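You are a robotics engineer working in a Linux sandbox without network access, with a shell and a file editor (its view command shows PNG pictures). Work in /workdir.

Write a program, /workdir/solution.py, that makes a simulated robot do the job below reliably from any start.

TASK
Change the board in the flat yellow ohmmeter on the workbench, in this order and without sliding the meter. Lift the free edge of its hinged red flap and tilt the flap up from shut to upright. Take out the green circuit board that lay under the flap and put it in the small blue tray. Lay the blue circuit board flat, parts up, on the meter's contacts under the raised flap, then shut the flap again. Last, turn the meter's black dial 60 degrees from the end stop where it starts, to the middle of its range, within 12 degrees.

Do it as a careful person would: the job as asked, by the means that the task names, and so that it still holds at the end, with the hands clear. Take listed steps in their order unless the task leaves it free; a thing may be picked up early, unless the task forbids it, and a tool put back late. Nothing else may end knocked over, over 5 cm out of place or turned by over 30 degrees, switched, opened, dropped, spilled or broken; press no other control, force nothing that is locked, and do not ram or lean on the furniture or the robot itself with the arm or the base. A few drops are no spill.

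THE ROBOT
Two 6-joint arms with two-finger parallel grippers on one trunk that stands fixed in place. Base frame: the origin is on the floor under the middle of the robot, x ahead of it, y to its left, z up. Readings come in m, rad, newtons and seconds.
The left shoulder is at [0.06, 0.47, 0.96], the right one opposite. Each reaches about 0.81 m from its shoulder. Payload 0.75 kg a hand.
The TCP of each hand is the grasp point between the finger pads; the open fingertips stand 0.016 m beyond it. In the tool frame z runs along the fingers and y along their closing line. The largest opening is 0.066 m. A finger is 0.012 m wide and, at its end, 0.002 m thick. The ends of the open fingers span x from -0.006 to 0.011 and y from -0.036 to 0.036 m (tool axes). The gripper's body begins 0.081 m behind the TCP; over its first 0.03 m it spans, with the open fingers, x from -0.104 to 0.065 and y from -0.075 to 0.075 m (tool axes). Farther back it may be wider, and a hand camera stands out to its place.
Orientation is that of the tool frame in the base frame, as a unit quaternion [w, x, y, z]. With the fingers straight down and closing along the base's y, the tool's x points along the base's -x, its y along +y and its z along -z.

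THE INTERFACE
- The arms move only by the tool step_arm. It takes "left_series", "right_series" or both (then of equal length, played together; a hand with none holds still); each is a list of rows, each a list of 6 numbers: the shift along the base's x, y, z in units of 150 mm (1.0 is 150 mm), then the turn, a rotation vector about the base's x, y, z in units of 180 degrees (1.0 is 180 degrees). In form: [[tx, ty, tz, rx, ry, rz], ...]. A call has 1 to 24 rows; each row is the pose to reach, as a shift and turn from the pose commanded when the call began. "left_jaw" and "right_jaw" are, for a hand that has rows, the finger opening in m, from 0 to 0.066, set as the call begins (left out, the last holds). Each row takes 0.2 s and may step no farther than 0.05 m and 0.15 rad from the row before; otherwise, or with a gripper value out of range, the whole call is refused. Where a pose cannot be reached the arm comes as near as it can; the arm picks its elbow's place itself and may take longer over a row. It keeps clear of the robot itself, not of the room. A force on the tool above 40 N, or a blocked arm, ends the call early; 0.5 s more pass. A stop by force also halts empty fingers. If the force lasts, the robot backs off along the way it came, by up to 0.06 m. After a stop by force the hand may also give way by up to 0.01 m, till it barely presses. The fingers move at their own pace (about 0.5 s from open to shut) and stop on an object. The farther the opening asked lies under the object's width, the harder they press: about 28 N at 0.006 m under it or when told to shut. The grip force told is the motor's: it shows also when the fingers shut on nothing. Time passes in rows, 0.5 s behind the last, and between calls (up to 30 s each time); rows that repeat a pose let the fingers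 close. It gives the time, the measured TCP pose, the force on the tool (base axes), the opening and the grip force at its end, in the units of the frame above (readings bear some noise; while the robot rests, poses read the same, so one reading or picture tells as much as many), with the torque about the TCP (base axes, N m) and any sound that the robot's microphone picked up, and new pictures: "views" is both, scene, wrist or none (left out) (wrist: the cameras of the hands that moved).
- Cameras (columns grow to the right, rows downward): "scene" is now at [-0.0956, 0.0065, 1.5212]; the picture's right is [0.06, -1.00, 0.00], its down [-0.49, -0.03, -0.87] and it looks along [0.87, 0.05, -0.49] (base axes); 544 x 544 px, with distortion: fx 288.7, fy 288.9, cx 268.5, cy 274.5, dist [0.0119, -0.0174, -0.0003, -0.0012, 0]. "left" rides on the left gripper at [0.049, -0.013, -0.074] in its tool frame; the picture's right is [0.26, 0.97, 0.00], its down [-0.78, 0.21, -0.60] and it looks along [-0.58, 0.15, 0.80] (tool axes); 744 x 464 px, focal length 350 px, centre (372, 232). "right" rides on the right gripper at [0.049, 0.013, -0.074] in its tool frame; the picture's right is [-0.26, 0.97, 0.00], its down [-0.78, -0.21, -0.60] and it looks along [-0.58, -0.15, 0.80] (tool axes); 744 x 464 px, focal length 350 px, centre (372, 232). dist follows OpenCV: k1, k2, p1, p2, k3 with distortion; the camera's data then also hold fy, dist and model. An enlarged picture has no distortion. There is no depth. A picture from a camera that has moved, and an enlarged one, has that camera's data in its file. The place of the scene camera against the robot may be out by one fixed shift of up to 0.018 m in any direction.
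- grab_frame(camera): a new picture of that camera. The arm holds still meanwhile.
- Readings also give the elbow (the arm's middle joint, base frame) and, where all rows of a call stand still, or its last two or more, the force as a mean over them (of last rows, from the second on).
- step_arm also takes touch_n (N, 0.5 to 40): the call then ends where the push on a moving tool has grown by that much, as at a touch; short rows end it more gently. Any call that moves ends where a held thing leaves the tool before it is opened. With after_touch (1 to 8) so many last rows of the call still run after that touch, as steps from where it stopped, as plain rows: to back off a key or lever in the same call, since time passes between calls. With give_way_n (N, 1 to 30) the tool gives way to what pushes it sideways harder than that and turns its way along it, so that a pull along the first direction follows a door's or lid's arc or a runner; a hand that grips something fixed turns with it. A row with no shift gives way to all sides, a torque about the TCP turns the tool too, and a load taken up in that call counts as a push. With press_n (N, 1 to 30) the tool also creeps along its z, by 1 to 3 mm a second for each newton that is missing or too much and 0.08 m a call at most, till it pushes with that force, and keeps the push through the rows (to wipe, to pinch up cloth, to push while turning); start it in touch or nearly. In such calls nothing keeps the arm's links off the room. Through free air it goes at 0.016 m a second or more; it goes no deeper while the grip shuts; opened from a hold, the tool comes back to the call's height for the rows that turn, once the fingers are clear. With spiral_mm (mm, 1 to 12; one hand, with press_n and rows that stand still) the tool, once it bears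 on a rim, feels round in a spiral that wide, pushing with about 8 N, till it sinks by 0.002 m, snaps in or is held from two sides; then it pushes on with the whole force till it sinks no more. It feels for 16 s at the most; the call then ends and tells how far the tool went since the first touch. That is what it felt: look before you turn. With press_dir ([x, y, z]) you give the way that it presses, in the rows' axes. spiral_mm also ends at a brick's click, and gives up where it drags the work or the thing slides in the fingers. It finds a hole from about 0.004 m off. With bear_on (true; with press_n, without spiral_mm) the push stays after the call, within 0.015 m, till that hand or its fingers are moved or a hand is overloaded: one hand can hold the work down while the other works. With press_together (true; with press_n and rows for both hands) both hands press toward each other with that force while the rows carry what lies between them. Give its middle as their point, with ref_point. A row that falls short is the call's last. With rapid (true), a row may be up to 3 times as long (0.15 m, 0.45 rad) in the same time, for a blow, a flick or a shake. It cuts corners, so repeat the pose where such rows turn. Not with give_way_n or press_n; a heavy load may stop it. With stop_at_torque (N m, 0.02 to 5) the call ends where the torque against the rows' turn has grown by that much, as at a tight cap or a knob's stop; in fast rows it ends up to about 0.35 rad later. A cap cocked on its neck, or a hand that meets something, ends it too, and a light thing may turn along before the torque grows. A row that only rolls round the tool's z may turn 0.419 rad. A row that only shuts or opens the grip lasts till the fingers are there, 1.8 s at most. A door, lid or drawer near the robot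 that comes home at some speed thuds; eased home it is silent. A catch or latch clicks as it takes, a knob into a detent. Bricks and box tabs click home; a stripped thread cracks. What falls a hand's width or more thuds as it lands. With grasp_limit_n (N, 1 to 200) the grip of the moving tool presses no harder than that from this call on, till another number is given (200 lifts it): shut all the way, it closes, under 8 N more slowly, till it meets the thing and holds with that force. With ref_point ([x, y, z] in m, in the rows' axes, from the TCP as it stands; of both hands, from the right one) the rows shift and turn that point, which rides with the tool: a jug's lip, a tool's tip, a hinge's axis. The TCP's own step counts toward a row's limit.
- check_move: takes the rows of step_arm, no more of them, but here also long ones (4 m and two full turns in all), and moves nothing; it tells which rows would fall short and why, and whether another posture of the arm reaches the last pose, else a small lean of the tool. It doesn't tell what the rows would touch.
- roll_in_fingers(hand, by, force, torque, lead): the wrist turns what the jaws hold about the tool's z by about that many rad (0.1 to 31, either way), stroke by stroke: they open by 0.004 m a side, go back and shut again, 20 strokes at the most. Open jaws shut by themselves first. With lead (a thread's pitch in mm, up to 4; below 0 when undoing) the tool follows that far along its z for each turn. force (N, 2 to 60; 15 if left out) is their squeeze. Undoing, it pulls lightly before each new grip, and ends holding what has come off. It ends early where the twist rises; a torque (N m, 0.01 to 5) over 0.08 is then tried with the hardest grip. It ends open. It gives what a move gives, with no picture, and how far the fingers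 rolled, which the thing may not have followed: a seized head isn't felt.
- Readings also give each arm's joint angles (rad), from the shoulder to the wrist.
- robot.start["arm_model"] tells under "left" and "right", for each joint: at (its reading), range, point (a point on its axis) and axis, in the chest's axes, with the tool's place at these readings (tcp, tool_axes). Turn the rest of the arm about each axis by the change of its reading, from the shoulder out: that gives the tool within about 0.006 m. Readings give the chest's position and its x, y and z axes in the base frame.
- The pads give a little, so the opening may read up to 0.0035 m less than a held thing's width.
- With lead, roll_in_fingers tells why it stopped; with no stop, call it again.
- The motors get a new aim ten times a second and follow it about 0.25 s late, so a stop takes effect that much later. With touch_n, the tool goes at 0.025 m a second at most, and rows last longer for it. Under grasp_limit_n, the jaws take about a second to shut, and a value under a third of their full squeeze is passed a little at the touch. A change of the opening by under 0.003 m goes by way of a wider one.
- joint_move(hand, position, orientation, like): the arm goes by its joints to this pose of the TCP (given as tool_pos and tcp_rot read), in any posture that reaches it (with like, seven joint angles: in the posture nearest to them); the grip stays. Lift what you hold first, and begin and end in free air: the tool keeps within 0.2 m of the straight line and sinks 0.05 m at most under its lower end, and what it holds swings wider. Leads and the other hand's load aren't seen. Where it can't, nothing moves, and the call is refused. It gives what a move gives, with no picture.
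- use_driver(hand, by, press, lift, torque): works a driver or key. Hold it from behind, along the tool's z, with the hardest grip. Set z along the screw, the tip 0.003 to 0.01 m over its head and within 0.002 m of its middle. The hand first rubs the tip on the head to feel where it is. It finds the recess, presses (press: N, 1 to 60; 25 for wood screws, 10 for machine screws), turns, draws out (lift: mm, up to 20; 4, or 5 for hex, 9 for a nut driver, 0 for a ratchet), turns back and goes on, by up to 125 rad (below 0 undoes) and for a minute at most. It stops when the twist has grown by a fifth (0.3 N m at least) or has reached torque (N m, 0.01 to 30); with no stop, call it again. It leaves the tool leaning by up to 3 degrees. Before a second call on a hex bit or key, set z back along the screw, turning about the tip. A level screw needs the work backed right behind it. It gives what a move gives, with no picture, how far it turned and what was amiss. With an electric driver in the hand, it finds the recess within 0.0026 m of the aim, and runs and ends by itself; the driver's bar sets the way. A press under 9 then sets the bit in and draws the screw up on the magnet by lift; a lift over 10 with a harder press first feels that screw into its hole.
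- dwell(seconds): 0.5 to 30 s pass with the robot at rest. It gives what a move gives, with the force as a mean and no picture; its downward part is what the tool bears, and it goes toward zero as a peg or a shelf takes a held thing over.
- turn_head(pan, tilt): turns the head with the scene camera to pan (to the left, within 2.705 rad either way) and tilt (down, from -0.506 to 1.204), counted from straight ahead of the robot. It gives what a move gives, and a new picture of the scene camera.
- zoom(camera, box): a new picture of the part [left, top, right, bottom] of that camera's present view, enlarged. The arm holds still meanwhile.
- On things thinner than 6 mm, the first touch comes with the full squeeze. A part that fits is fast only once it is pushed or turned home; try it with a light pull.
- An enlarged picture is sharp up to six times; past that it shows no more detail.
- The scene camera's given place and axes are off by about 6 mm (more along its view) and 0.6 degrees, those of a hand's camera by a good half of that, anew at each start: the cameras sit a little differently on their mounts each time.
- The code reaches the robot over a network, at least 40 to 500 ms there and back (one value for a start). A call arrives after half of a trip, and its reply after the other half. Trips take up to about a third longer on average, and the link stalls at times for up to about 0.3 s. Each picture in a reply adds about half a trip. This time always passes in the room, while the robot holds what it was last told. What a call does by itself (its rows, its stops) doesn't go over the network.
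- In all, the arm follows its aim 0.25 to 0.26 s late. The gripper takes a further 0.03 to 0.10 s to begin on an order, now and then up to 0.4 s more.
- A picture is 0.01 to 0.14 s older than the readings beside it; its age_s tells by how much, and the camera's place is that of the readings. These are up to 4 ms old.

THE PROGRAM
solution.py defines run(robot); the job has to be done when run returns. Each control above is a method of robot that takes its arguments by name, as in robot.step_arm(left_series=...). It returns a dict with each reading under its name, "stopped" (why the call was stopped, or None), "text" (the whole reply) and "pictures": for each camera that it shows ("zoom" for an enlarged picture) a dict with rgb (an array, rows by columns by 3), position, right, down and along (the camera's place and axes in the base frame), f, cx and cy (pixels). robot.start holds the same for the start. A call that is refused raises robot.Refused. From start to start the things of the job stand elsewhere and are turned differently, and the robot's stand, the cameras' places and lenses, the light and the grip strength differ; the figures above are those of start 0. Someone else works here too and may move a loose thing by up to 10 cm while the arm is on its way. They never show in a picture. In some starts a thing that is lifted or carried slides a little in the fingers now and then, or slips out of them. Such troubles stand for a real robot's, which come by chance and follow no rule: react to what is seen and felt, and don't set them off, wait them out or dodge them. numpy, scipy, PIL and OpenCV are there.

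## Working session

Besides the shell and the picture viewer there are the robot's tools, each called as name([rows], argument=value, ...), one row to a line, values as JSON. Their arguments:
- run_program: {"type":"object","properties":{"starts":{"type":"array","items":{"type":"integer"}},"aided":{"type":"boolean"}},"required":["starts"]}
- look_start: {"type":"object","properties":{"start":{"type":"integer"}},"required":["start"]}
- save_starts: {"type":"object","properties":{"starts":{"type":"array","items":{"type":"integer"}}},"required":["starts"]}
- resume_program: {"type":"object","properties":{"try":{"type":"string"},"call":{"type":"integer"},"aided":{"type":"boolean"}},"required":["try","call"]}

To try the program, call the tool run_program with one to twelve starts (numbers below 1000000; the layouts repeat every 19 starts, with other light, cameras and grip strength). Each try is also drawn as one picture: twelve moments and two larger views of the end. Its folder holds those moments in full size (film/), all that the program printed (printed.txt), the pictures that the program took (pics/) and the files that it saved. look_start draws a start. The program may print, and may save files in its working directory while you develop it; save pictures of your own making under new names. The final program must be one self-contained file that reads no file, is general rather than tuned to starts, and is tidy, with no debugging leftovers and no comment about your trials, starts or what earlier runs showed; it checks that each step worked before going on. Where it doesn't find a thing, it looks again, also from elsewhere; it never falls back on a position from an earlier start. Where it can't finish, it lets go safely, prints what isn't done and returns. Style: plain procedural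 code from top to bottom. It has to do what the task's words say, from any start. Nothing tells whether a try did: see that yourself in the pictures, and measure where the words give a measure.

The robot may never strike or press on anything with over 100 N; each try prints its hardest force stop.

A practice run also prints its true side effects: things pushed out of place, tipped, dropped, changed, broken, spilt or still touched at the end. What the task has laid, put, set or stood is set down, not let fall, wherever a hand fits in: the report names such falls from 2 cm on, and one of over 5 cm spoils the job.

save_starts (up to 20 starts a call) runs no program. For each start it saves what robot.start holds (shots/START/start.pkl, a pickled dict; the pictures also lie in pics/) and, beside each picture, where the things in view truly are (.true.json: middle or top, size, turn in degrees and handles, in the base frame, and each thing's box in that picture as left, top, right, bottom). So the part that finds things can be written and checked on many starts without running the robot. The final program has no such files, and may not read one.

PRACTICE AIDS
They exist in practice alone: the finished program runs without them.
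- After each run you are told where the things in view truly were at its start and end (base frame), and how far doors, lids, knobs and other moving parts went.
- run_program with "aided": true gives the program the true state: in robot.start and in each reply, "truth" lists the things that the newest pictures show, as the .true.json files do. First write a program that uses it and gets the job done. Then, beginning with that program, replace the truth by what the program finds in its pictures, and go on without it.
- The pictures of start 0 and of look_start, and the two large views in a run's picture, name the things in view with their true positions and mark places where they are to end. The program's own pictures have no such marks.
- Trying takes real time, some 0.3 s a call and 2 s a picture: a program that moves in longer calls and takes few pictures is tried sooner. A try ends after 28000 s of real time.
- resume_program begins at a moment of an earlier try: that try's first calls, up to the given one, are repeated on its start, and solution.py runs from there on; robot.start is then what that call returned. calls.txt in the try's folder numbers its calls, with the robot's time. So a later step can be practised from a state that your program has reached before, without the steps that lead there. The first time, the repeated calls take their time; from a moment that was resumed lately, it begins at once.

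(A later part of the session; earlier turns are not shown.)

```bash
cd /workdir && cat src/70_flap.py src/80_boards.py src/85_dial.py src/90_run.py
```

```text
# ---------------------------------------------------------------- the flap
# It is led loosely between the fingers, not gripped, so that nothing tugs at the meter.

FORK_RADIUS = 0.072
FORK_DEPTH = 0.017
FORK_OPENING = 0.024
UPRIGHT = rad(93)


def fork_pose(angle, azimuth, tilt, flip):
    """A tool pose that reaches in from the side with a finger on each face of the flap."""
    flap = flap_pose(angle)
    along = pointing(azimuth, tilt)[:, 2]
    closing = flap[:3, 2] - (flap[:3, 2] @ along) * along
    closing *= flip / norm(closing)
    axes = np.c_[np.cross(closing, along), closing, along]
    middle = apply(flap, [-FORK_RADIUS, np.sign(along[1]) * (FORK_DEPTH / 2 - 0.014), 0])
    tip = middle + along * FORK_DEPTH / 2 / abs(along[1])
    return locate('meter') @ pose(axes, tip - axes @ [0.0034, 0, 0.016])


def fork_slack(angle, azimuth, tilt, flip):
    """The angle by which the flap trails the middle of the fork."""
    along = pointing(azimuth, tilt)[:, 2]
    sine = abs(flap_pose(angle)[:3, 2] @ along)
    return (FORK_OPENING * np.sqrt(1 - sine ** 2) - FORK_DEPTH * sine / abs(along[1]) - 0.006) / 2 / FORK_RADIUS


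def plan_fork():
    boxes = obstacles(skip=('flap', 'tab', 'foot'))
    options = []
    for hand, side, azimuth, tilt, flip in itertools.product(
            HANDS, (1, -1), rad(np.arange(50, 91, 5)), rad(np.arange(55, 81, 5)), (1, -1)):
        fork = (side * azimuth, tilt, flip)
        arc = [fork_pose(angle, *fork) for angle in rad(np.linspace(-6, 99, 8))]
        poses = [backed_off(arc[0], 0.05)] + arc + [backed_off(arc[-1], 0.05)]
        cost = strain(hand, *poses)
        if cost < np.inf and np.abs(np.diff([joints_for(hand, T) for T in poses], axis=0)).max() < 0.8:
            cost += room_cost(min(fork_slack(angle, *fork) for angle in (0, UPRIGHT)), rad(4.5), rad(0.5))
            options.append((cost, lambda poses=poses: room_cost(
                min(hand_gap(T, FORK_OPENING, boxes) for T in poses), 0.016, 0.004), (hand, fork)))
    plan = cheapest(options)[1]
    if plan is None:
        raise RuntimeError('the flap is out of reach')
    return plan


def swing_flap(goal):
    hand, fork = plan_fork()
    start = world['flap']
    withdraw(other_hand(hand))
    travel(hand, backed_off(fork_pose(start, *fork), 0.06))
    sight('meter', hand_view(hand))
    glide(hand, backed_off(fork_pose(start, *fork), 0.035), opening=FORK_OPENING + 0.004 + 0.012 * np.sin(start))
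    sight('meter', hand_view(hand))
    settle(hand, backed_off(fork_pose(start, *fork), 0.03), 0.002)
    glide(hand, fork_pose(start, *fork), stride=0.008)
    end = goal + np.sign(goal - start) * fork_slack(goal, *fork) - rad(2) * (goal == 0)
    arc = np.linspace(start, end, int(abs(end - start) / rad(5)) + 2)
    glide(hand, *[fork_pose(angle, *fork) for angle in arc], opening=FORK_OPENING, free=False)
    world['flap'], world['flap sure'] = goal, False
    glide(hand, fork_pose(goal, *fork), opening=FORK_OPENING + 0.004 + 0.012 * np.sin(goal), free=False)
    glide(hand, backed_off(fork_pose(goal, *fork), 0.06))


def set_flap(goal, tolerance):
    for _ in range(4):
        if abs(world['flap'] - goal) <= tolerance:
            return
        swing_flap(goal)
        measure_flap()
    if abs(world['flap'] - goal) > tolerance:
        raise RuntimeError(f"the flap stays at {np.degrees(world['flap']):.0f} degrees")


# ---------------------------------------------------------------- the boards
# A board is taken by its capacitor, which can be gripped from any side. Where that arm cannot reach the goal,
# the other hand takes it over by its edges. A grip is a tool pose in the board's frame.

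GOAL = {'green': 'tray', 'blue': 'meter'}
TILTS = rad(np.arange(25, 58, 4))
IN_HAND = (0.04, 0.04, 0.06, 0.0015, 0.0015, 0.0015)
LAID = (0.01, 0.01, 0.08, 0.003, 0.003, 0.0007)


def capacitor_grip(azimuth, tilt):
    axes = pointing(azimuth, tilt)
    return pose(axes, CAPACITOR + 0.002 * UP - axes @ FINGER_CORNER)


def edge_grip(azimuth, tilt):
    axes = pointing(azimuth, tilt)
    return pose(axes, np.array([-0.008 * np.cos(azimuth), 0, -0.0035]) - axes @ FINGER_CORNER)


def loose_opening(grip):
    """The opening at which a grip just lets go."""
    by_capacitor = norm(apply(grip, FINGER_CORNER) - CAPACITOR) < 0.014
    return 0.022 if by_capacitor else 0.058


def tilt_cost(tilt):
    return ((tilt - rad(33)) / rad(15)) ** 2


def resting_places(name):
    """The poses that a board may end in, each with a cost for lying askew."""
    if name == 'blue':
        return [(0, locate('meter') @ pose(rot_z(yaw), PAD)) for yaw in rad([-90, 90])]
    return [(3 * wrap(yaw, np.pi / 2) ** 2, locate('tray') @ pose(rot_z(yaw), TRAY_FLOOR))
            for yaw in rad(np.arange(0, 360, 5))]


def plan_laying(name, hand, grip, places):
    """The best of these places to lay a board in this grip, as (cost, pose)."""
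    boxes = obstacles(skip=(name, 'bench', 'pad', 'body'))
    options = []
    for cost, board in places:
        T = board @ grip
        options.append((cost + strain(hand, T, backed_off(T, 0.05), shifted(T, 0.04 * UP)), lambda T=T, board=board: room_cost(
            min(hand_gap(T, loose_opening(grip), boxes), gap(apply(board, BOARD_POINTS), boxes) + 0.003), 0.01, 0), board))
    return cheapest(options, 8)


def edge_grips(name, hand):
    """The edge grips in which a hand can take a board to its goal, with their costs."""
    grips = [(tilt_cost(tilt), edge_grip(azimuth, tilt)) for azimuth in (0, np.pi) for tilt in TILTS]
    costs = [cost + plan_laying(name, hand, grip, resting_places(name))[0] for cost, grip in grips]
    return [(cost, grip) for cost, (_, grip) in zip(costs, grips) if cost < np.inf]


def plan_meeting(name, giver, grip, taker_grips):
    """Where to hold a board for the other hand, low over the bench, as (cost, (board pose, the taker's grip))."""
    taker = other_hand(giver)
    taker_grips = [(cost + room_cost(gap_between_hands(taken, WIDE_OPEN, grip, loose_opening(grip)), 0.012, 0.004), taken)
                   for cost, taken in taker_grips]
    taker_grips = [entry for entry in taker_grips if entry[0] < np.inf]
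    boxes = obstacles(skip=(name,))
    meter = locate('meter')

    def room(board, taken):
        return min(gap(apply(board, BOARD_POINTS), boxes), hand_gap(board @ grip, 0.022, boxes),
                   hand_gap(board @ taken, WIDE_OPEN, boxes))

    options = []
    for back, side, yaw in itertools.product((-0.03, -0.01, 0.015), np.arange(-0.06, 0.22, 0.025),
                                             rad(np.arange(0, 360, 10) if taker_grips else [])):
        board = meter @ pose(rot_z(yaw), (back, side, 0.055))
        giver_cost = strain(giver, board @ grip, backed_off(board @ grip, 0.05))
        for cost, taken in taker_grips if giver_cost < np.inf else []:
            cost += giver_cost + strain(taker, board @ taken, backed_off(board @ taken, 0.06)) - 30 * back
            for rise in (-0.015, 0, 0.015):
                raised = shifted(board, rise * UP)
                options.append((cost + 30 * rise + 1, lambda raised=raised, taken=taken: room_cost(
                    room(raised, taken), 0.016, 0.01), (raised, taken)))
    return cheapest(options, 8)


def plan_pick(name, board, onward):
    """The best way to take a board from this pose, as (cost, (hand, grip)); onward gives the cost of what follows."""
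    boxes = obstacles(skip=(name, 'bench', 'pad'))
    options = []
    for hand, azimuth, tilt in itertools.product(HANDS, rad(np.arange(0, 360, 5)), TILTS):
        grip = capacitor_grip(azimuth, tilt)
        T = board @ grip

        def further(hand=hand, grip=grip, T=T):
            cost = onward(hand, grip)
            return cost + room_cost(hand_gap(T, loose_opening(grip), boxes), 0.006, 0.002) if cost < np.inf else cost

        options.append((strain(hand, T, backed_off(T, 0.05), shifted(T, 0.03 * UP)) + tilt_cost(tilt), further, (hand, grip)))
    return cheapest(options, 8)


def plan_route(name, board):
    """The pick that brings a board from this pose to its goal: with one hand if possible, else with two."""
    places = resting_places(name)
    plan = plan_pick(name, board, lambda hand, grip: plan_laying(name, hand, grip, places)[0])
    if plan[1] is None:
        grips = {hand: edge_grips(name, other_hand(hand)) for hand in HANDS}
        plan = plan_pick(name, board, lambda hand, grip: plan_meeting(name, hand, grip, grips[hand])[0])
    return plan


def holds(hand, name):
    """Whether the board is still between the fingers. Its pose there is measured anew."""
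    if world['reply'][hand + '_opening'] < 0.003:
        return False
    loosen(name, IN_HAND)
    view = hand_view(hand)
    sight('meter', view)
    if not sight(name, view):
        loosen(name, 4 * np.array(IN_HAND))
        sight(name, view)
    return world['reply'][hand + '_opening'] >= 0.003


def grip_of(name):
    return inv(world['pose'][name])


def pick(name, hand, grip):
    withdraw(other_hand(hand))
    travel(hand, backed_off(locate(name) @ grip, 0.05))
    if not look(hand, name, 'meter'):
        return False
    glide(hand, backed_off(locate(name) @ grip, 0.015), opening=loose_opening(grip))
    if look(hand, name):
        glide(hand, locate(name) @ grip, stride=0.005)
        settle(hand, locate(name) @ grip)
        if 0.003 < set_opening(hand, 0) < 0.012:
            attach(name, hand, locate(name), IN_HAND)
            glide(hand, shifted(locate(hand), 0.012 * UP), stride=0.004)
            return True
        set_opening(hand, loose_opening(grip))
    glide(hand, backed_off(locate(hand), 0.05))
    return False


def hand_over(name, giver, board, taken):
    taker = other_hand(giver)
    if not carry(giver, board @ grip_of(name)) or not holds(giver, name):
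        return
    travel(taker, backed_off(locate(name) @ taken, 0.06))
    for distance in (0.025, 0):
        if not look(taker, name, 'meter'):
            return
        glide(taker, backed_off(locate(name) @ taken, distance), stride=0.006)
    settle(taker, locate(name) @ taken)
    if not 0.044 < set_opening(taker, 0) < 0.054:
        set_opening(taker, WIDE_OPEN)
        glide(taker, backed_off(locate(taker), 0.06))
        return
    attach(name, taker, locate(name), IN_HAND)
    set_opening(giver, 0.022)
    glide(giver, backed_off(locate(giver), 0.03), stride=0.008)
    glide(giver, backed_off(locate(giver), 0.05), opening=WIDE_OPEN)


def lay(name, hand, board, support):
    """Set the held board down at this pose on its support, let go and back away."""
    local = inv(locate(support)) @ board

    def target(height):
        T = locate(support) @ local @ grip_of(name)
        return shifted(T, (height + max(0, (locate(support) @ local)[2, 3] + 0.0005 - apply(T, FINGER_CORNER)[2])) * UP)

    if not carry(hand, target(0.038 if support == 'tray' else 0.02)) or not holds(hand, name):
        return
    if support == 'tray':
        sight('tray', hand_view(other_hand(hand)))
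    settle(hand, target(0.038 if support == 'tray' else 0.02), 0.003)
    if not glide(hand, target(0.005), stride=0.005) or not holds(hand, name):
        return
    glide(hand, target(0), stride=0.003, free=False)
    opening = loose_opening(grip_of(name))
    set_opening(hand, opening)
    attach(name, support, locate(support) @ local, LAID)
    glide(hand, backed_off(locate(hand), 0.05), stride=0.008)
    look(hand, name, support)


def in_place(name):
    board = inv(locate(GOAL[name])) @ locate(name)
    if name == 'green':
        corners = np.abs(apply(board, SHAPES[name][0]['points']))
        return (corners < (0.055, 0.05, 0.012)).all()
    return (np.abs(board[:3, 3] - PAD) < (0.004, 0.004, 0.003)).all() and abs(board[0, 0]) < 0.12 and board[2, 2] > 0.997


def move_board(name):
    for _ in range(12):
        hand = world['parent'][name]
        trace('state', name, hand)
        if hand not in HANDS:
            if in_place(name):
                return
            plan = plan_route(name, locate(name))[1]
            if plan is None:
                raise RuntimeError(f'the {name} board is out of reach')
            if not pick(name, *plan):
                find(name, FALLEN)
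        elif not holds(hand, name):
            attach(name, 'bench', locate(name), FALLEN)
            glide(hand, backed_off(locate(hand), 0.05))
            find(name, FALLEN)
        elif (board := plan_laying(name, hand, grip_of(name), resting_places(name))[1]) is not None:
            lay(name, hand, board, GOAL[name])
        elif (meeting := plan_meeting(name, hand, grip_of(name), edge_grips(name, other_hand(hand)))[1]) is not None:
            hand_over(name, hand, *meeting)
        else:
            raise RuntimeError(f'the {name} board has no way on')
    raise RuntimeError(f'the {name} board does not get into place')


# ---------------------------------------------------------------- the dial

DIAL_TURN = rad(60)
KNOB_OPENING = 0.044


def knob_pose(azimuth, tilt):
    axes = pointing(azimuth, tilt)
    return locate('meter') @ pose(axes, KNOB - axes @ [0.0034, 0, 0.007])


def plan_stroke(turn):
    """A grip on the knob for as much of this turn as one stroke can do: (hand, azimuth, tilt, the stroke's turn)."""
    boxes = obstacles(skip=('knob', 'stem', 'body', 'display'))
    options = []
    for hand, azimuth, tilt, strokes in itertools.product(HANDS, rad(np.arange(-180, 180, 5)), TILTS, (1, 2, 3)):
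        arc = [knob_pose(azimuth + share * turn / strokes, tilt) for share in np.linspace(0, 1, 4)]
        poses = arc + [backed_off(arc[0], 0.05), backed_off(arc[-1], 0.05)]
        options.append((strain(hand, *poses) + tilt_cost(tilt) / 2 + 2 * strokes, lambda poses=poses: room_cost(
            min(hand_gap(T, KNOB_OPENING, boxes) for T in poses), 0.014, 0.005), (hand, azimuth, tilt, turn / strokes)))
    plan = cheapest(options)[1]
    if plan is None:
        raise RuntimeError('the dial is out of reach')
    return plan


def stroke_dial(turn):
    hand, azimuth, tilt, turn = plan_stroke(turn)
    withdraw(other_hand(hand))
    travel(hand, backed_off(knob_pose(azimuth, tilt), 0.05))
    look(hand, 'meter')
    glide(hand, backed_off(knob_pose(azimuth, tilt), 0.02), opening=KNOB_OPENING)
    look(hand, 'meter')
    glide(hand, knob_pose(azimuth, tilt), stride=0.005)
    settle(hand, knob_pose(azimuth, tilt))
    if 0.022 < set_opening(hand, 0) < 0.032:
        arc = azimuth + np.linspace(0, turn, int(abs(turn) / rad(3)) + 2)[1:]
        glide(hand, *[knob_pose(angle, tilt) for angle in arc], stride=0.015, free=False)
    set_opening(hand, KNOB_OPENING)
    glide(hand, backed_off(locate(hand), 0.05), stride=0.01)


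def set_dial(goal):
    for strokes in range(7):
        turn = wrap(goal - measure('dial', dial_angle_in))
        if abs(turn) < rad(5 if strokes < 4 else 9):
            return
        if strokes < 6:
            stroke_dial(turn)
    raise RuntimeError(f'the dial stays {abs(np.degrees(turn)):.0f} degrees off')


# ---------------------------------------------------------------- the job

def survey():
    start = world['reply']
    face(start['head pan, tilt'][0], 0.75)
    for hand in HANDS:
        jump(hand, readings_for(hand, rest_pose(hand)))
    find('meter')
    to_meter = locate('meter')[:3, 3] - locate('head')[:3, 3]
    face(bearing(to_meter), np.arctan2(-to_meter[2], norm(to_meter[:2])))
    attach('green', 'meter', locate('meter') @ pose(rot_z(-np.pi / 2), PAD), (0.004, 0.004, 0.05, 0.003, 0.003, 0.0003))
    find('tray')
    find('blue')
```

```bash
cd /workdir && cat dev/tail.py dev/e1.py dev/build.py dev/p1.py dev/p2.py dev/lib.py dev/layouts.py
```

```text
# ================= dev only
import pickle, time, os
np.set_printoptions(precision=1,suppress=True,linewidth=170)
DEV={'n':0,'log':[],'k':0}
def overlay(name,view,T):
    im=view['rgb'][...,::-1].copy()
    P=outline(view,pieces_of(name)[:4] if name in HANDS else pieces_of(name),[] if name in HANDS else bystanders(name,view),T,3)[0]
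    if len(P):
      for u in project(view,apply(T,P)):
        if abs(u).max()<5000: cv2.circle(im,(int(round(u[0])),int(round(u[1]))),0,(255,255,0),-1)
    return im
LOGF=[]
def log(*a):
    if not LOGF: LOGF.append(open('log.txt','w'))
    print('[%d]'%DEV['n'],*a,file=LOGF[0],flush=True)
def trace(kind,*a):
    if kind=='sight':
        name,view,T,share,surprise,step=a
        log('  sight %-6s %-13s share %.2f surprise %.1f'%(name,view['camera'],share,surprise),step*1000)
        if name not in HANDS: cv2.imwrite('o%03d_%s.jpg'%(DEV['n'],name),overlay(name,view,T))
    elif kind=='move':
        hand,q=a; r=world['reply']
        log('move',hand,'at',locate(hand)[:3,3]*1000,'miss',(tool_pose(hand,joint_readings(hand))[:3,3]-tool_pose(hand,q)[:3,3])*1000,'dq',(joint_readings(hand)-q)*1000,'F',r[hand+'_contact_force'],'open',r[hand+'_opening'])
    elif kind=='stop': log('STOP',a[0],a[1]['stopped'],a[1]['text'][:300]); print('STOP',DEV['n'],a[1]['stopped'])
    elif kind=='flap': log('  flap share %.2f angle %.1f'%(a[1],np.degrees(a[2])))
    elif kind=='dial': log('  dial max %.0f med %.0f conc %.2f angle %.1f'%(a[1].max(),np.median(a[1]),abs(a[2]),np.degrees(np.angle(a[2]))))
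    else: log(kind,*a)
class Rec:
    def __init__(s,r): s.r=r; s.start=r.start; s.Refused=r.Refused
    def __getattr__(s,k):
        def f(**a):
            o=getattr(s.r,k)(**a); DEV['n']+=1; DEV['log'].append((k,a,o))
            for l in o['text'].split('\n'):
                if any(w in l for w in('sound','left the','slip','itself','short')): log('TEXT',l)
            return o
        return f
def show():
    log({n:(world['parent'][n],np.round(locate(n)[:3,3]*1000,1).tolist(),int(np.degrees(bearing(locate(n)[:3,0]))),round(float(np.degrees(np.arccos(min(1,locate(n)[2,2])))),1)) for n in THINGS if known(n)},[world['joint error'][h]*1000 for h in HANDS])
def snap(tag):
    show(); log('SNAP',tag); pickle.dump((DEV['n'],{k:v for k,v in world.items() if k!='robot'}),open('snap_%s.pkl'%tag,'wb'))
def restore(robot,path):
    DEV['n'],w=pickle.load(open(path,'rb')); world.clear(); world.update(w); world['robot']=robot
def devrun(robot,body):
    robot=Rec(robot)
    try: body(robot)
    finally:
        pickle.dump((robot.start,DEV['log']),open('calls.pkl','wb')); print('calls',DEV['n'],'cpu',round(time.process_time()))
def body(robot):
    begin(robot); survey(); snap('survey')
    log('dial',measure('dial',dial_angle_in)); measure_flap()
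    log(plan_fork()); swing_flap(UPRIGHT); measure_flap(); snap('open')
    hand,grip=cheapest(picks('green',locate('green'))); log(hand,np.degrees(bearing(grip[:3,2])),np.degrees(np.arccos(-grip[2,2])))
    T=lambda: locate('green')@grip
    travel(hand,backed_off(T(),0.05)); v=hand_view(hand); sight('meter',v); sight('green',v)
    glide(hand,backed_off(T(),0.015),opening=GRIP_OPENING); v=hand_view(hand); sight('meter',v); sight('green',v)
    glide(hand,T(),stride=0.005); settle(hand,T()); v=hand_view(hand); sight('green',v); snap('atgreen')
    log(set_opening(hand,0.0)); home=locate('green'); attach('green',hand,locate('green'),IN_HAND); sight('green',hand_view(hand)); show()
    G=locate(hand)
    glide(hand,shifted(G,0.03*UP),stride=0.006); loosen('green',IN_HAND); sight('green',hand_view(hand)); show(); scene_view(home[:3,3])
    glide(hand,shifted(G,[0,0.04,0.04]),shifted(G,[0,-0.04,0.04]),shifted(G,0.03*UP),stride=0.02); loosen('green',IN_HAND); sight('green',hand_view(hand)); show()
    glide(hand,shifted(G,0.005*UP),stride=0.006); glide(hand,G,stride=0.003,free=False); set_opening(hand,GRIP_OPENING)
    attach('green','meter',home,(0.004,0.004,0.05,0.003,0.003,0.0003)); glide(hand,backed_off(G,0.05)); v=hand_view(hand); sight('meter',v); sight('green',v); show()
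    swing_flap(0); measure_flap(); withdraw(hand); show()
def run(robot): devrun(robot,body)
import sys,glob
src=''.join(open(f).read() for f in sorted(glob.glob('/workdir/src/*.py')))
for f in sys.argv[1:]: src+='\n\n'+open(f).read()
open('/workdir/solution.py','w').write(src.rstrip('\n')+'\n')
exec(open('/workdir/dev/lib.py').read())
sys.path.insert(0,'dev'); from layouts import truth
def setup(i):
    r=Obj(); r.start=pickle.load(open(f'shots/{i}/start.pkl','rb')); begin(r); T=truth(i)
    yaw=rad(T['green']['yaw']-90) if 'green' in T else rad(T['ohmmeter']['yaw']+90)
    if 'ohmmeter' in T: c=np.array(T['ohmmeter']['centre'][:2]); yaw=rad(T['ohmmeter']['yaw']+90)
    else: c=np.array(T['green']['centre'][:2])+[0,0.05]; yaw=0
    attach('meter','bench',pose(rot_z(yaw),[*c,0.8]),LYING); attach('green','meter',locate('meter')@pose(rot_z(-np.pi/2),PAD),LYING)
    attach('tray','bench',pose(rot_z(rad(T['parts tray']['yaw'])),[*T['parts tray']['centre'][:2],0.8]),LYING)
    attach('blue','bench',pose(rot_z(rad(T['blue']['yaw'])),[*T['blue']['centre'][:2],0.8]),LYING)
if __name__=='__main__':
  for i in range(19):
    setup(i); t=time.time(); h,f=plan_fork(); world['flap']=UPRIGHT
    b=obstacles(skip=('flap','tab'))
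    hand,grip=cheapest(picks('green',locate('green')))
    print(i,h,np.degrees(f[:2]),f[2],'%.1f'%(hand_gap(fork_pose(rad(-6),*f),FORK_OPENING,b)*1000),[joints_for(h,fork_pose(a,*f)).round(1).tolist() for a in(0,UPRIGHT)],hand,round(np.degrees(bearing(grip[:3,2]))-90),round(np.degrees(np.arccos(-grip[2,2]))),'%.1fs'%(time.time()-t))
__name__='x'; exec(open('/workdir/dev/p1.py').read())
def desc(T): return '%d/%d'%(round(np.degrees(wrap(bearing(T[:3,2])))),round(np.degrees(np.arccos(-T[2,2]))))
for i in (map(int,sys.argv[1:]) if sys.argv[1:] else range(19)):
    setup(i); world['flap']=UPRIGHT; o=[str(i)]
    for name in BOARDS:
        t=time.time(); c,p=plan_route(name,locate(name))
        if p is None: o.append(name+' NONE %.0fs'%(time.time()-t)); continue
        h,g=p; o.append('| %s %s %s c%.1f'%(name,h,desc(locate(name)@g),c))
        b=plan_laying(name,h,g,resting_places(name))[1]
        if b is None:
            b,g2=plan_meeting(name,h,g,edge_grips(name,other_hand(h)))[1]; o.append('meet %s %s %s gap %.0f'%((inv(locate('meter'))@b)[:3,3]*1000,desc(b@g),desc(b@g2),1000*gap_between_hands(g2,WIDE_OPEN,g,0.022))); h=other_hand(h); g=g2
            b=plan_laying(name,h,g,resting_places(name))[1]
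        o.append('lay %s room %.0f %.0fs'%(desc(b@g),1000*hand_gap(b@g,loose_opening(g),obstacles(skip=(name,'bench','pad','body'))),time.time()-t))
        attach(name,GOAL[name],b,LAID)
    world['flap']=0; t=time.time(); h,a,tl,tu=plan_stroke(-DIAL_TURN); o.append('| dial %s %s %.0fs'%(h,np.degrees([a,tl,tu]),time.time()-t))
    print(*o,flush=True)
import glob,pickle,time,sys
for f in sorted(glob.glob('/workdir/src/*.py')): exec(compile(open(f).read(),f,'exec'),globals())
np.set_printoptions(precision=1,suppress=True,linewidth=170)
IMS=[]
def overlay(name,view,T,scale=1):
    im=cv2.resize(view['rgb'],None,fx=scale,fy=scale,interpolation=cv2.INTER_CUBIC)[...,::-1].copy()
    P=outline(view,pieces_of(name)[:4] if name in HANDS else pieces_of(name),[] if name in HANDS else bystanders(name,view),T,3)[0]
    if len(P):
      for u in (project(view,apply(T,P))+.5)*scale-.5:
        if abs(u).max()<5000: cv2.circle(im,(int(round(u[0])),int(round(u[1]))),0 if scale<2 else 1,(255,255,0),-1)
    return im
def trace(kind,name,view,T,share,surprise,step):
    print('  %-6s %-13s share %.2f surprise %.1f'%(name,view['camera'],share,surprise),step*1000)
    im=overlay(name,view,T); cv2.putText(im,'%d %s %.2f'%(len(IMS),name,share),(3,14),0,0.5,(255,255,255),1); IMS.append(im)
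def sheet(idx,cols=3,scale=0.7,out='/tmp/a.png'):
    ims=[]
    for i in idx:
        c=np.zeros((464,744,3),np.uint8); im=IMS[i]
        if im.shape[0]>464: im=cv2.resize(im,(464,464),interpolation=cv2.INTER_AREA)
        c[:im.shape[0],:im.shape[1]]=im; ims.append(cv2.resize(c,None,fx=scale,fy=scale,interpolation=cv2.INTER_AREA))
    while len(ims)%cols: ims.append(ims[0]*0)
    cv2.imwrite(out,np.vstack([np.hstack(ims[j:j+cols]) for j in range(0,len(ims),cols)]))
class Obj: pass
import json,pickle,numpy as np,glob
def truth(i):
    T={}
    for f in sorted(glob.glob(f'shots/{i}/pics/*.true.json')):
        for t in json.load(open(f))['things']:
            n=t['name']
            if n=='circuit board': n='green' if t['centre'][2]>0.83 else 'blue'
            T[n]=t
    return T
if __name__=='__main__':
  for i in range(19):
    T=truth(i); s=pickle.load(open(f'shots/{i}/start.pkl','rb'))
    f=lambda n:'%s(%.3f %.3f %4d)'%(n[:5],*T[n]['centre'][:2],T[n]['yaw']) if n in T else n[:5]+' none'
    print(i,f('ohmmeter'),f('parts tray'),f('blue'),f('battery'),np.round(s['left_tool_pos'],2),np.round(s['right_tool_pos'],2),s.get('head pan, tilt'))
  print(s.keys())
```

```bash
cd /workdir && python3 dev/layouts.py && ls runs runs/008_start0 && nproc && free -g
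```

```text
0 ohmme(0.608 -0.038  -90) parts(0.661 0.140 -165) blue(0.690 -0.218  134) batte(0.590 -0.258  180) [0.28 0.07 1.07] [ 0.3  -0.18  1.11] [0.058, 0.51]
1 ohmme(0.372 0.559  -45) parts(0.183 0.733   48) blue(0.579 0.518  -72) batte(0.515 0.390 -135) [0.29 0.38 1.16] [ 0.4  -0.47  1.04] [0.949, 0.873]
2 ohmme(0.608 -0.013  -90) parts(0.664 0.188 -152) blue(0.696 -0.166  -24) batte none [0.28 0.09 1.07] [ 0.25 -0.66  1.12] [0.194, 0.691]
3 ohmme(0.608 -0.085  -90) parts(0.624 0.131  136) blue(0.725 -0.237  168) batte(0.590 -0.305 -180) [0.28 0.08 1.07] [ 0.34 -0.25  1.11] [0.084, 0.637]
4 ohmme(0.608 0.010  -90) parts(0.686 0.218  162) blue(0.700 -0.150   83) batte(0.590 -0.210 -180) [0.27 0.1  1.07] [ 0.26 -0.12  1.07] [-0.096, 0.562]
5 ohmme(0.608 -0.024  -90) parts(0.646 0.190  -76) blue(0.698 -0.229   12) batte(0.590 -0.244 -180) [0.28 0.09 1.07] [ 0.31 -0.18  1.07] [-0.061, 0.686]
6 ohmme(0.608 -0.061  -90) parts(0.659 0.231   52) blue(0.686 -0.233 -115) batte(0.590 -0.281 -180) [0.28 0.07 1.09] [ 0.3  -0.18  1.11] [-0.052, 0.822]
7 ohmme none parts(0.588 0.208   90) blue(0.579 -0.165    3) batte(0.590 -0.215  180) [0.28 0.09 1.11] [ 0.26 -0.12  1.09] [-0.059, 0.785]
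8 ohmme none parts(0.614 0.212   24) blue(0.592 -0.279  173) batte none [0.29 0.04 1.07] [ 0.28 -0.76  1.06] [0.052, 0.574]
9 ohmme(0.608 -0.092  -90) parts(0.600 0.095 -171) blue(0.610 -0.243  118) batte(0.590 -0.312  180) [0.28 0.07 1.07] [ 0.33 -0.26  1.08] [0.117, 0.667]
10 ohmme(0.608 -0.055  -90) parts(0.641 0.141  -93) blue(0.664 -0.273  104) batte(0.590 -0.275 -180) [0.28 0.06 1.07] [ 0.35 -0.23  1.08] [-0.258, 0.571]
11 ohmme none parts(0.604 0.200   59) blue(0.675 -0.249  108) batte none [0.27 0.09 1.09] [ 0.3  -0.75  1.06] [-0.031, 0.648]
12 ohmme(0.635 -0.110  -90) parts(0.612 0.220 -177) blue(0.696 -0.276  103) batte(0.617 -0.330 -180) [0.28 0.07 1.07] [ 0.3  -0.18  1.07] [-0.072, 0.572]
13 ohmme none parts(0.615 0.114  173) blue(0.635 -0.271    1) batte none [0.28 0.06 1.07] [ 0.3  -0.19  1.11] [-0.265, 0.656]
14 ohmme(0.608 -0.079  -90) parts(0.596 0.098   93) blue(0.652 -0.236    0) batte(0.590 -0.299  180) [0.28 0.08 1.07] [ 0.34 -0.24  1.1 ] [-0.082, 0.632]
15 ohmme(0.608 -0.135  -90) parts(0.677 0.149 -174) blue(0.725 -0.268  -86) batte(0.590 -0.354 -180) [0.29 0.05 1.07] [ 0.33 -0.26  1.12] [-0.049, 0.866]
16 ohmme(0.608 -0.093  -90) parts(0.615 0.086   20) blue(0.680 -0.289  170) batte(0.590 -0.313  180) [0.29 0.05 1.07] [ 0.31 -0.18  1.11] [-0.171, 0.773]
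17 ohmme(0.608 -0.062  -90) parts(0.659 0.113  -90) blue(0.691 -0.209   13) batte(0.590 -0.281  180) [0.28 0.09 1.07] [ 0.31 -0.17  1.08] [-0.161, 0.824]
18 ohmme(0.668 -0.110  -90) parts(0.685 0.185   25) blue(0.642 -0.261  103) batte none [0.29 0.04 1.09] [ 0.31 -0.17  1.07] [-0.143, 0.546]
dict_keys(['stopped', 'text', 'clock', 'left_tool_pos', 'left_tcp_rot', 'left_contact_force', 'left_moment', 'left_opening', 'left_grasp_force', 'left_joint angles', 'left_elbow', 'right_tool_pos', 'right_tcp_rot', 'right_contact_force', 'right_moment', 'right_opening', 'right_grasp_force', 'right_joint angles', 'right_elbow', 'chest position', 'chest axes', 'head pan, tilt', 'pictures', 'arm_model'])
runs:
002_start1
003_start0
004_start0
005_start0
006_start0
007_start0
008_start0

runs/008_start0:
calls.pkl
calls.txt
film
film.png
log.txt
o005_meter.jpg
o008_tray.jpg
o011_blue.jpg
o012_meter.jpg
o013_meter.jpg
o015_meter.jpg
o017_meter.jpg
o024_meter.jpg
o027_green.jpg
o027_meter.jpg
o029_green.jpg
o029_meter.jpg
o031_green.jpg
o033_green.jpg
o035_green.jpg
o038_green.jpg
o043_green.jpg
o043_meter.jpg
o046_meter.jpg
o048_meter.jpg
o055_meter.jpg
pics
printed.txt
snap_atgreen.pkl
snap_open.pkl
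snap_survey.pkl
solution.py
2
               total        used        free      shared  buff/cache   available
Mem:               3           0           3           0           0           3
Swap:              0           0           0
```

View /workdir/start0/pics/000_scene.png

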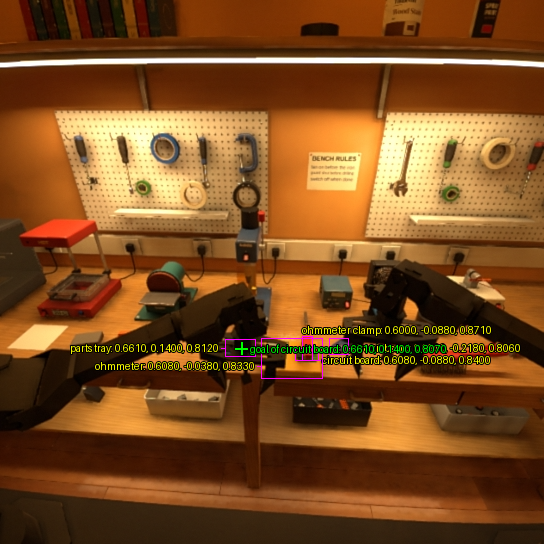

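View /workdir/runs/008_start0/film.png

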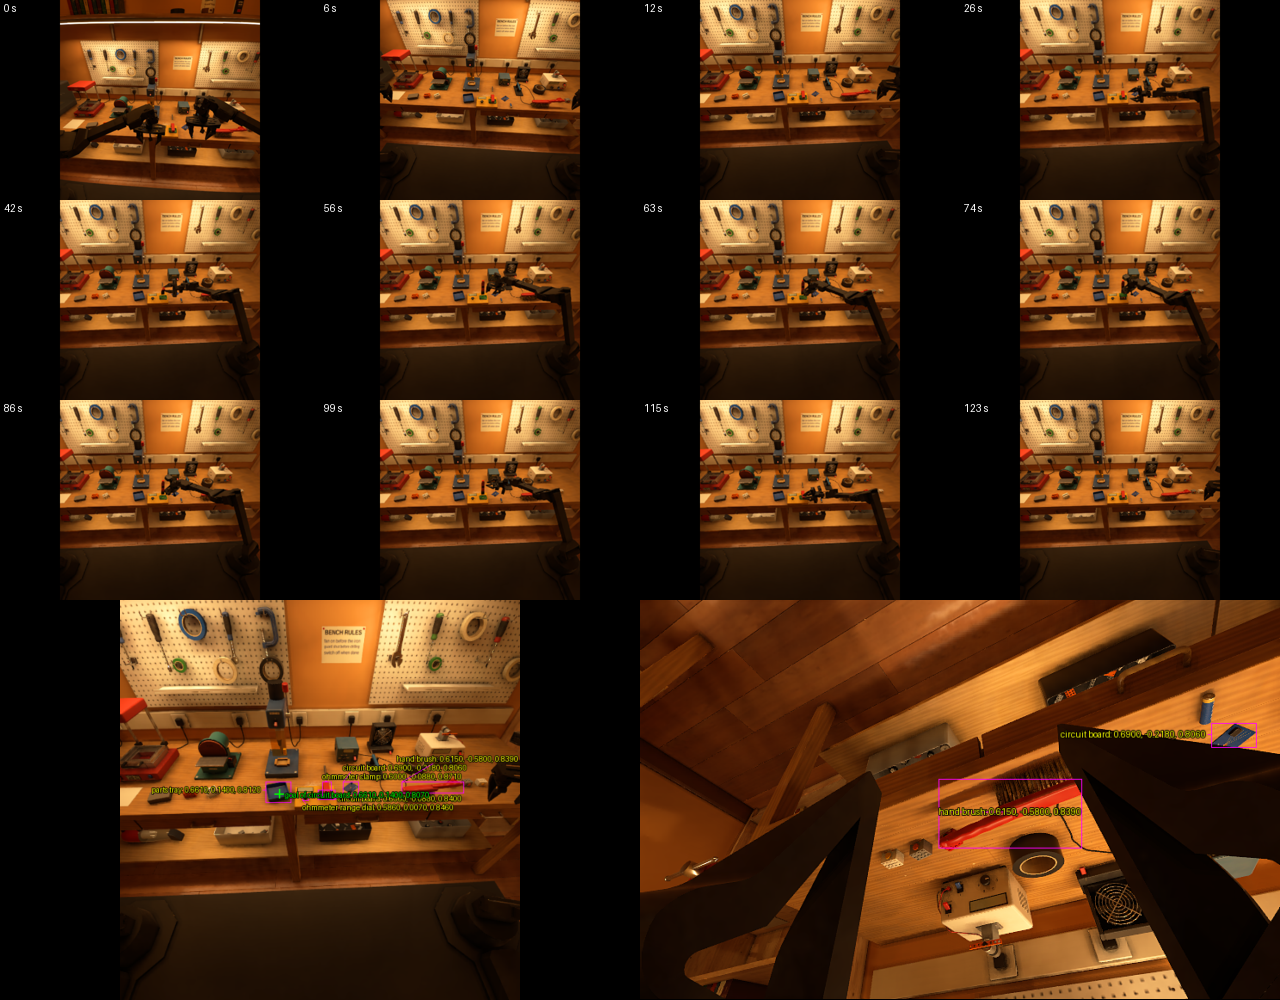

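```bash
cd /workdir && cat runs/008_start0/log.txt | cut -c1-220; ls runs/008_start0/film runs/008_start0/pics; time python3 dev/p2.py 0 1 15 18
```

```text
[5]   sight meter  scene camera  share 0.88 surprise 0.8 [ 5.6 -6.1 -1.6  1.7 -0.1 -1. ]
[8]   sight tray   scene camera  share 0.69 surprise 2.8 [  1.3 -10.5 253.8 -12.3  -3.2   1. ]
[11]   sight blue   scene camera  share 0.85 surprise 1.1 [   0.4   -3.9 -107.7   -0.7   -0.4   -0.9]
[11] {'meter': ('bench', [606.4, -26.7, 795.9], 0, 0.0), 'tray': ('bench', [658.8, 150.0, 795.8], 14, 0.2), 'green': ('meter', [606.3, -76.7, 829.9], -90, 0.0), 'blue': ('bench', [689.9, -207.7, 795.5], 133, 0.1)} [array
[11] SNAP survey
[12]   sight meter  scene camera  share 0.93 surprise 0.5 [-0.3  0.9  0.3  1.7 -0.5 -0.2]
[12]   dial max 212 med 67 conc 1.00 angle 52.5
[12] dial 0.9162099003579317
[13]   sight meter  scene camera  share 0.90 surprise 0.3 [-0.   0.1  0.   0.2  0.1 -0.1]
[13]   flap share 0.88 angle 0.5
[13] ('right', (np.float64(1.2217304763960306), np.float64(1.2217304763960306), 1))
[14] move right at [ 566. -142.  889.] miss [1.  0.4 0.2] dq [ 1.1  0.7 -3.4 -0.2 -4.7  2.2] F [-12.9, -6.7, 4.7] open 0.0662
[15]   sight right  right camera  share 0.83 surprise 2.6 [ 3.5 -2.8 -7.5 -5.5  1.2  3.2]
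[15]   sight meter  right camera  share 0.85 surprise 1.4 [-38.6 -52.4  38.3  -4.5  -5.6  -1.8]
[16] move right at [ 571.3 -123.   880.2] miss [-0.3 -1.4 -1.4] dq [ -2.6   0.2  -1.1 -15.4   0.3  -4. ] F [-13.6, -6.1, 5.0] open 0.028
[17]   sight meter  right camera  share 0.82 surprise 1.3 [ 0.4 -0.6  1.1 -0.4 -0.7 -0.8]
[18] move right at [ 574.2 -116.8  881.1] miss [ 0.9  0.3 -0.4] dq [ 0.3  2.7 -5.6 -5.3 -2.1 12.2] F [-14.0, -6.4, 6.1] open 0.028
[19] move right at [581.3 -89.8 869.9] miss [-1.7  0.9 -1.3] dq [ 3.2 -1.2  5.3  2.2 -3.1  1.7] F [-14.1, -7.4, 5.0] open 0.028
[21] move right at [659.5 -90.5 938.3] miss [-0.7  0.3 -0.6] dq [ 0.9 -1.6  3.8 -0.5 -0.8 -6.5] F [-13.1, -4.4, 3.6] open 0.024
[22] move right at [654.9 -91.4 937.9] miss [-0.6 -0.5 -1.5] dq [-1.9  2.9  0.3  4.3  6.9  1.8] F [28.0, 9.1, -5.0] open 0.0399
[23] move right at [ 636.5 -144.1  959. ] miss [ 0.4 -0.3 -0.9] dq [-1.   2.1  2.2  9.6 -0.5 -6.3] F [22.0, 8.3, -5.3] open 0.0399
[24]   sight meter  scene camera  share 0.85 surprise 0.2 [ 0.3  0.5 -0.   0.   0.1 -0. ]
[24]   flap share 0.86 angle 96.5
[24] {'meter': ('bench', [606.0, -28.5, 798.4], 0, 0.0), 'tray': ('bench', [657.2, 148.3, 798.4], 14, 0.2), 'green': ('meter', [605.9, -78.5, 832.5], -90, 0.0), 'blue': ('bench', [687.9, -208.8, 798.2], 133, 0.0)} [array
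[24] SNAP open
[24] right 125.00000000000001 33.00000000000001
[26] move right at [ 593.7 -120.2  893.1] miss [-1.1 -0.1 -2.9] dq [ 0.5  0.3  8.7  1.4 -7.2 -5.7] F [-16.3, -10.9, 0.7] open 0.066
[27]   sight right  right camera  share 0.80 surprise 0.6 [ 0.6 -1.2 -2.  -0.  -0.  -0. ]
[27]   sight meter  right camera  share 0.67 surprise 1.0 [ 8.9 -3.2 -2.7 -1.3  3.4  4.1]
[27]   sight green  right camera  share 0.60 surprise 0.8 [-0.2 -1.4  1.2  0.3  1.3 -0.3]
[28] move right at [ 612.8 -109.5  868.8] miss [1.4 0.4 2.9] dq [ -1.1   2.  -13.8   2.8  11.3  -1.6] F [-20.0, -13.1, 0.7] open 0.0244
[29]   sight meter  right camera  share 0.66 surprise 1.1 [ 4.5 -3.7 -0.3 -0.2  0.6  0.3]
[29]   sight green  right camera  share 0.71 surprise 0.9 [ 1.4 -4.3 -0.3  0.1 -0.2  0. ]
[30] move right at [ 617.7 -105.5  852.7] miss [-0.2  0.3 -0.1] dq [-0.1 -1.7  4.7  3.4 -5.9 -2.5] F [-18.2, -12.3, 2.8] open 0.0244
[31]   sight green  right camera  share 0.79 surprise 2.2 [-0.  -2.  -1.7  0.2 -0.6 -1.4]
[31] {'meter': ('bench', [605.0, -29.8, 798.1], 0, 0.0), 'tray': ('bench', [656.2, 146.8, 798.0], 14, 0.2), 'green': ('meter', [606.1, -80.2, 831.9], -90, 0.2), 'blue': ('bench', [687.0, -209.9, 797.8], 133, 0.0)} [array
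[31] SNAP atgreen
[32] 0.0066
[33]   sight green  right camera  share 0.76 surprise 0.7 [ 2.1 -2.2 -1.  -0.3  1.2  0.9]
[33] {'meter': ('bench', [605.0, -29.8, 798.0], 0, 0.0), 'tray': ('bench', [656.2, 146.8, 798.0], 14, 0.2), 'green': ('right', [606.9, -80.1, 832.6], -90, 0.4), 'blue': ('bench', [687.0, -209.9, 797.8], 133, 0.0)} [array
[34] move right at [ 617.5 -104.6  884.8] miss [-1.4  1.  -0.2] dq [ 2.   1.8 -5.3  1.9 10.6 -3.6] F [1.4, -0.1, -7.9] open 0.0066
[35]   sight green  right camera  share 0.72 surprise 0.7 [-16.3  13.1  11.7  -0.5   0.4  -0.8]
[35] {'meter': ('bench', [605.0, -29.8, 798.0], 0, 0.0), 'tray': ('bench', [656.2, 146.8, 798.0], 14, 0.2), 'green': ('right', [605.6, -78.9, 861.6], -89, 1.2), 'blue': ('bench', [687.0, -209.9, 797.8], 133, 0.0)} [array
[37] move right at [ 617.8 -108.8  883. ] miss [-1.2 -3.2 -1.9] dq [-2.  -3.2  8.7 -5.1  5.6 -0.6] F [-19.9, -13.7, -0.2] open 0.0066
[38]   sight green  right camera  share 0.72 surprise 1.7 [-1.2 -5.  73.4  0.8 -1.5 -0.3]
[38] {'meter': ('bench', [605.0, -29.8, 798.1], 0, 0.0), 'tray': ('bench', [656.2, 146.8, 798.0], 14, 0.2), 'green': ('right', [604.7, -83.7, 859.8], -85, 1.4), 'blue': ('bench', [687.0, -209.9, 797.8], 133, 0.0)} [array
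[39] move right at [ 620.3 -104.9  857. ] miss [ 1.3  0.7 -2.9] dq [-0.   8.4 -5.  -0.7 -6.4  6.6] F [1.0, 0.0, 5.3] open 0.0066
[40] move right at [ 618.2 -104.3  853.9] miss [-0.9  1.4 -1. ] dq [  2.  -1.   7.   2. -10.   2.] F [24.6, 15.1, -4.1] open 0.0066
[42] move right at [ 594.6 -122.8  894.4] miss [-1.9 -1.7 -2.4] dq [-0.4 -1.3  6.6 -1.3  5.6  1.3] F [18.7, 13.0, -3.6] open 0.0235
[43]   sight meter  right camera  share 0.72 surprise 0.6 [-1.9 -1.4 -1.6  0.3 -0.5 -0.4]
[43]   sight green  right camera  share 0.74 surprise 2.2 [-6.6 -2.3 87.6 -0.1 -2.1 -0.2]
[43] {'meter': ('bench', [605.0, -29.7, 798.3], 0, 0.0), 'tray': ('bench', [656.2, 146.8, 798.3], 14, 0.2), 'green': ('meter', [604.0, -80.0, 832.1], -85, 0.4), 'blue': ('bench', [687.0, -209.9, 798.0], 133, 0.0)} [array
[45] move right at [ 638.9 -145.5  962. ] miss [-0.5 -0.5  2.6] dq [-0.3 -7.2  5.6  1.3 -1.5 -9.1] F [-19.5, -5.8, 3.0] open 0.0655
[46]   sight right  right camera  share 0.92 surprise 1.6 [ 0.1 -0.7 -1.3 -0.3 -0.1  0.6]
[46]   sight meter  right camera  share 0.61 surprise 1.9 [  5.8 -20.9   1.8   1.6   0.2   0.8]
[47] move right at [ 646.7 -122.5  948.6] miss [ 0.3  0.1 -0.9] dq [ 0.5  1.2 -0.1 -0.4 -2.4  5. ] F [-19.7, -8.1, 2.2] open 0.0394
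[48]   sight meter  right camera  share 0.60 surprise 1.3 [ 2.3 -4.1 -1.9  0.2 -0.3 -0.5]
[49] move right at [ 649.2 -118.3  948.2] miss [ 1.4 -0.1  0.4] dq [-0.8  4.  -8.  -1.2  0.3  2.9] F [-21.5, -7.2, 4.2] open 0.0394
[50] move right at [656.1 -91.  936.1] miss [-1.4  0.7 -1.5] dq [  2.4  -1.9   3.1 -11.   -0.7   4. ] F [-22.0, -8.9, 2.8] open 0.0394
[52] move right at [582.7 -91.  864.5] miss [1.3 0.2 2.3] dq [-1.3  0.2 -5.9 -0.4  3.5  7.7] F [-14.6, -6.3, 6.5] open 0.0238
[53] move right at [581.6 -92.4 867.8] miss [ 0.6 -1.  -1.4] dq [-1.4  1.8  0.5  0.9 -1.9 -4.8] F [16.3, 6.7, -11.0] open 0.0276
[54] move right at [ 560.5 -143.1  888.3] miss [-0.9  1.2 -1.4] dq [  4.9  -0.6   7.1  14.3  -7.6 -11.2] F [14.5, 7.2, -8.9] open 0.0276
[55]   sight meter  scene camera  share 0.90 surprise 0.2 [-0.2  0.   0.   0.1  0.  -0. ]
[55]   flap share 0.88 angle 0.5
[56] move right at [ 279.4 -516.6 1118.8] miss [-1.1 -2.5  2.2] dq [-9.  -8.3 -0.7 -3.6 -3.9 -1.3] F [9.4, -1.7, 6.3] open 0.0657
[56] {'meter': ('bench', [604.1, -29.2, 797.1], 0, 0.0), 'tray': ('bench', [656.0, 147.1, 797.1], 14, 0.2), 'green': ('meter', [603.0, -79.4, 830.9], -85, 0.3), 'blue': ('bench', [685.4, -209.4, 796.7], 133, 0.1)} [array
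runs/008_start0/film:
00_0s.png
01_6s.png
02_12s.png
03_26s.png
04_42s.png
05_56s.png
06_63s.png
07_74s.png
08_86s.png
09_99s.png
10_115s.png
11_123s.png

runs/008_start0/pics:
000_left.json
000_left.png
000_right.json
000_right.png
000_scene.json
000_scene.png
001_scene.json
001_scene.png
004_scene.json
004_scene.png
005_zoom.json
005_zoom.png
006_scene.json
006_scene.png
007_scene.json
007_scene.png
008_zoom.json
008_zoom.png
009_scene.json
009_scene.png
010_zoom.json
010_zoom.png
011_zoom.json
011_zoom.png
012_zoom.json
012_zoom.png
013_zoom.json
013_zoom.png
016_right.json
016_right.png
019_right.json
019_right.png
028_zoom.json
028_zoom.png
032_right.json
032_right.png
035_right.json
035_right.png
037_right.json
037_right.png
040_right.json
040_right.png
042_right.json
042_right.png
043_zoom.json
043_zoom.png
046_right.json
046_right.png
052_right.json
052_right.png
057_right.json
057_right.png
060_right.json
060_right.png
069_zoom.json
069_zoom.png
0 | green right 60/53 c8.8 meet [-30. 115.  55.] 60/53 -90/37 gap 12 lay -70/37 room 2 4s | blue right 54/37 c0.1 lay 10/37 room 35 0s | dial left [-10.  49. -60.] 1s
1 | green left 40/33 c1.0 lay 128/33 room 4 1s | blue left 28/33 c0.0 lay 55/33 room 19 0s | dial left [-115.   33.  -60.] 1s
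15 green NONE 2s | blue right 9/41 c2.2 lay 5/41 room 2 0s | dial right [ 40.  37. -60.] 1s
18 green NONE 6s | blue right 43/33 c2.3 lay 30/33 room 2 0s | dial right [ 20.  53. -20.] 1s
real	0m18.674s
user	0m18.444s
sys	0m0.341s
```

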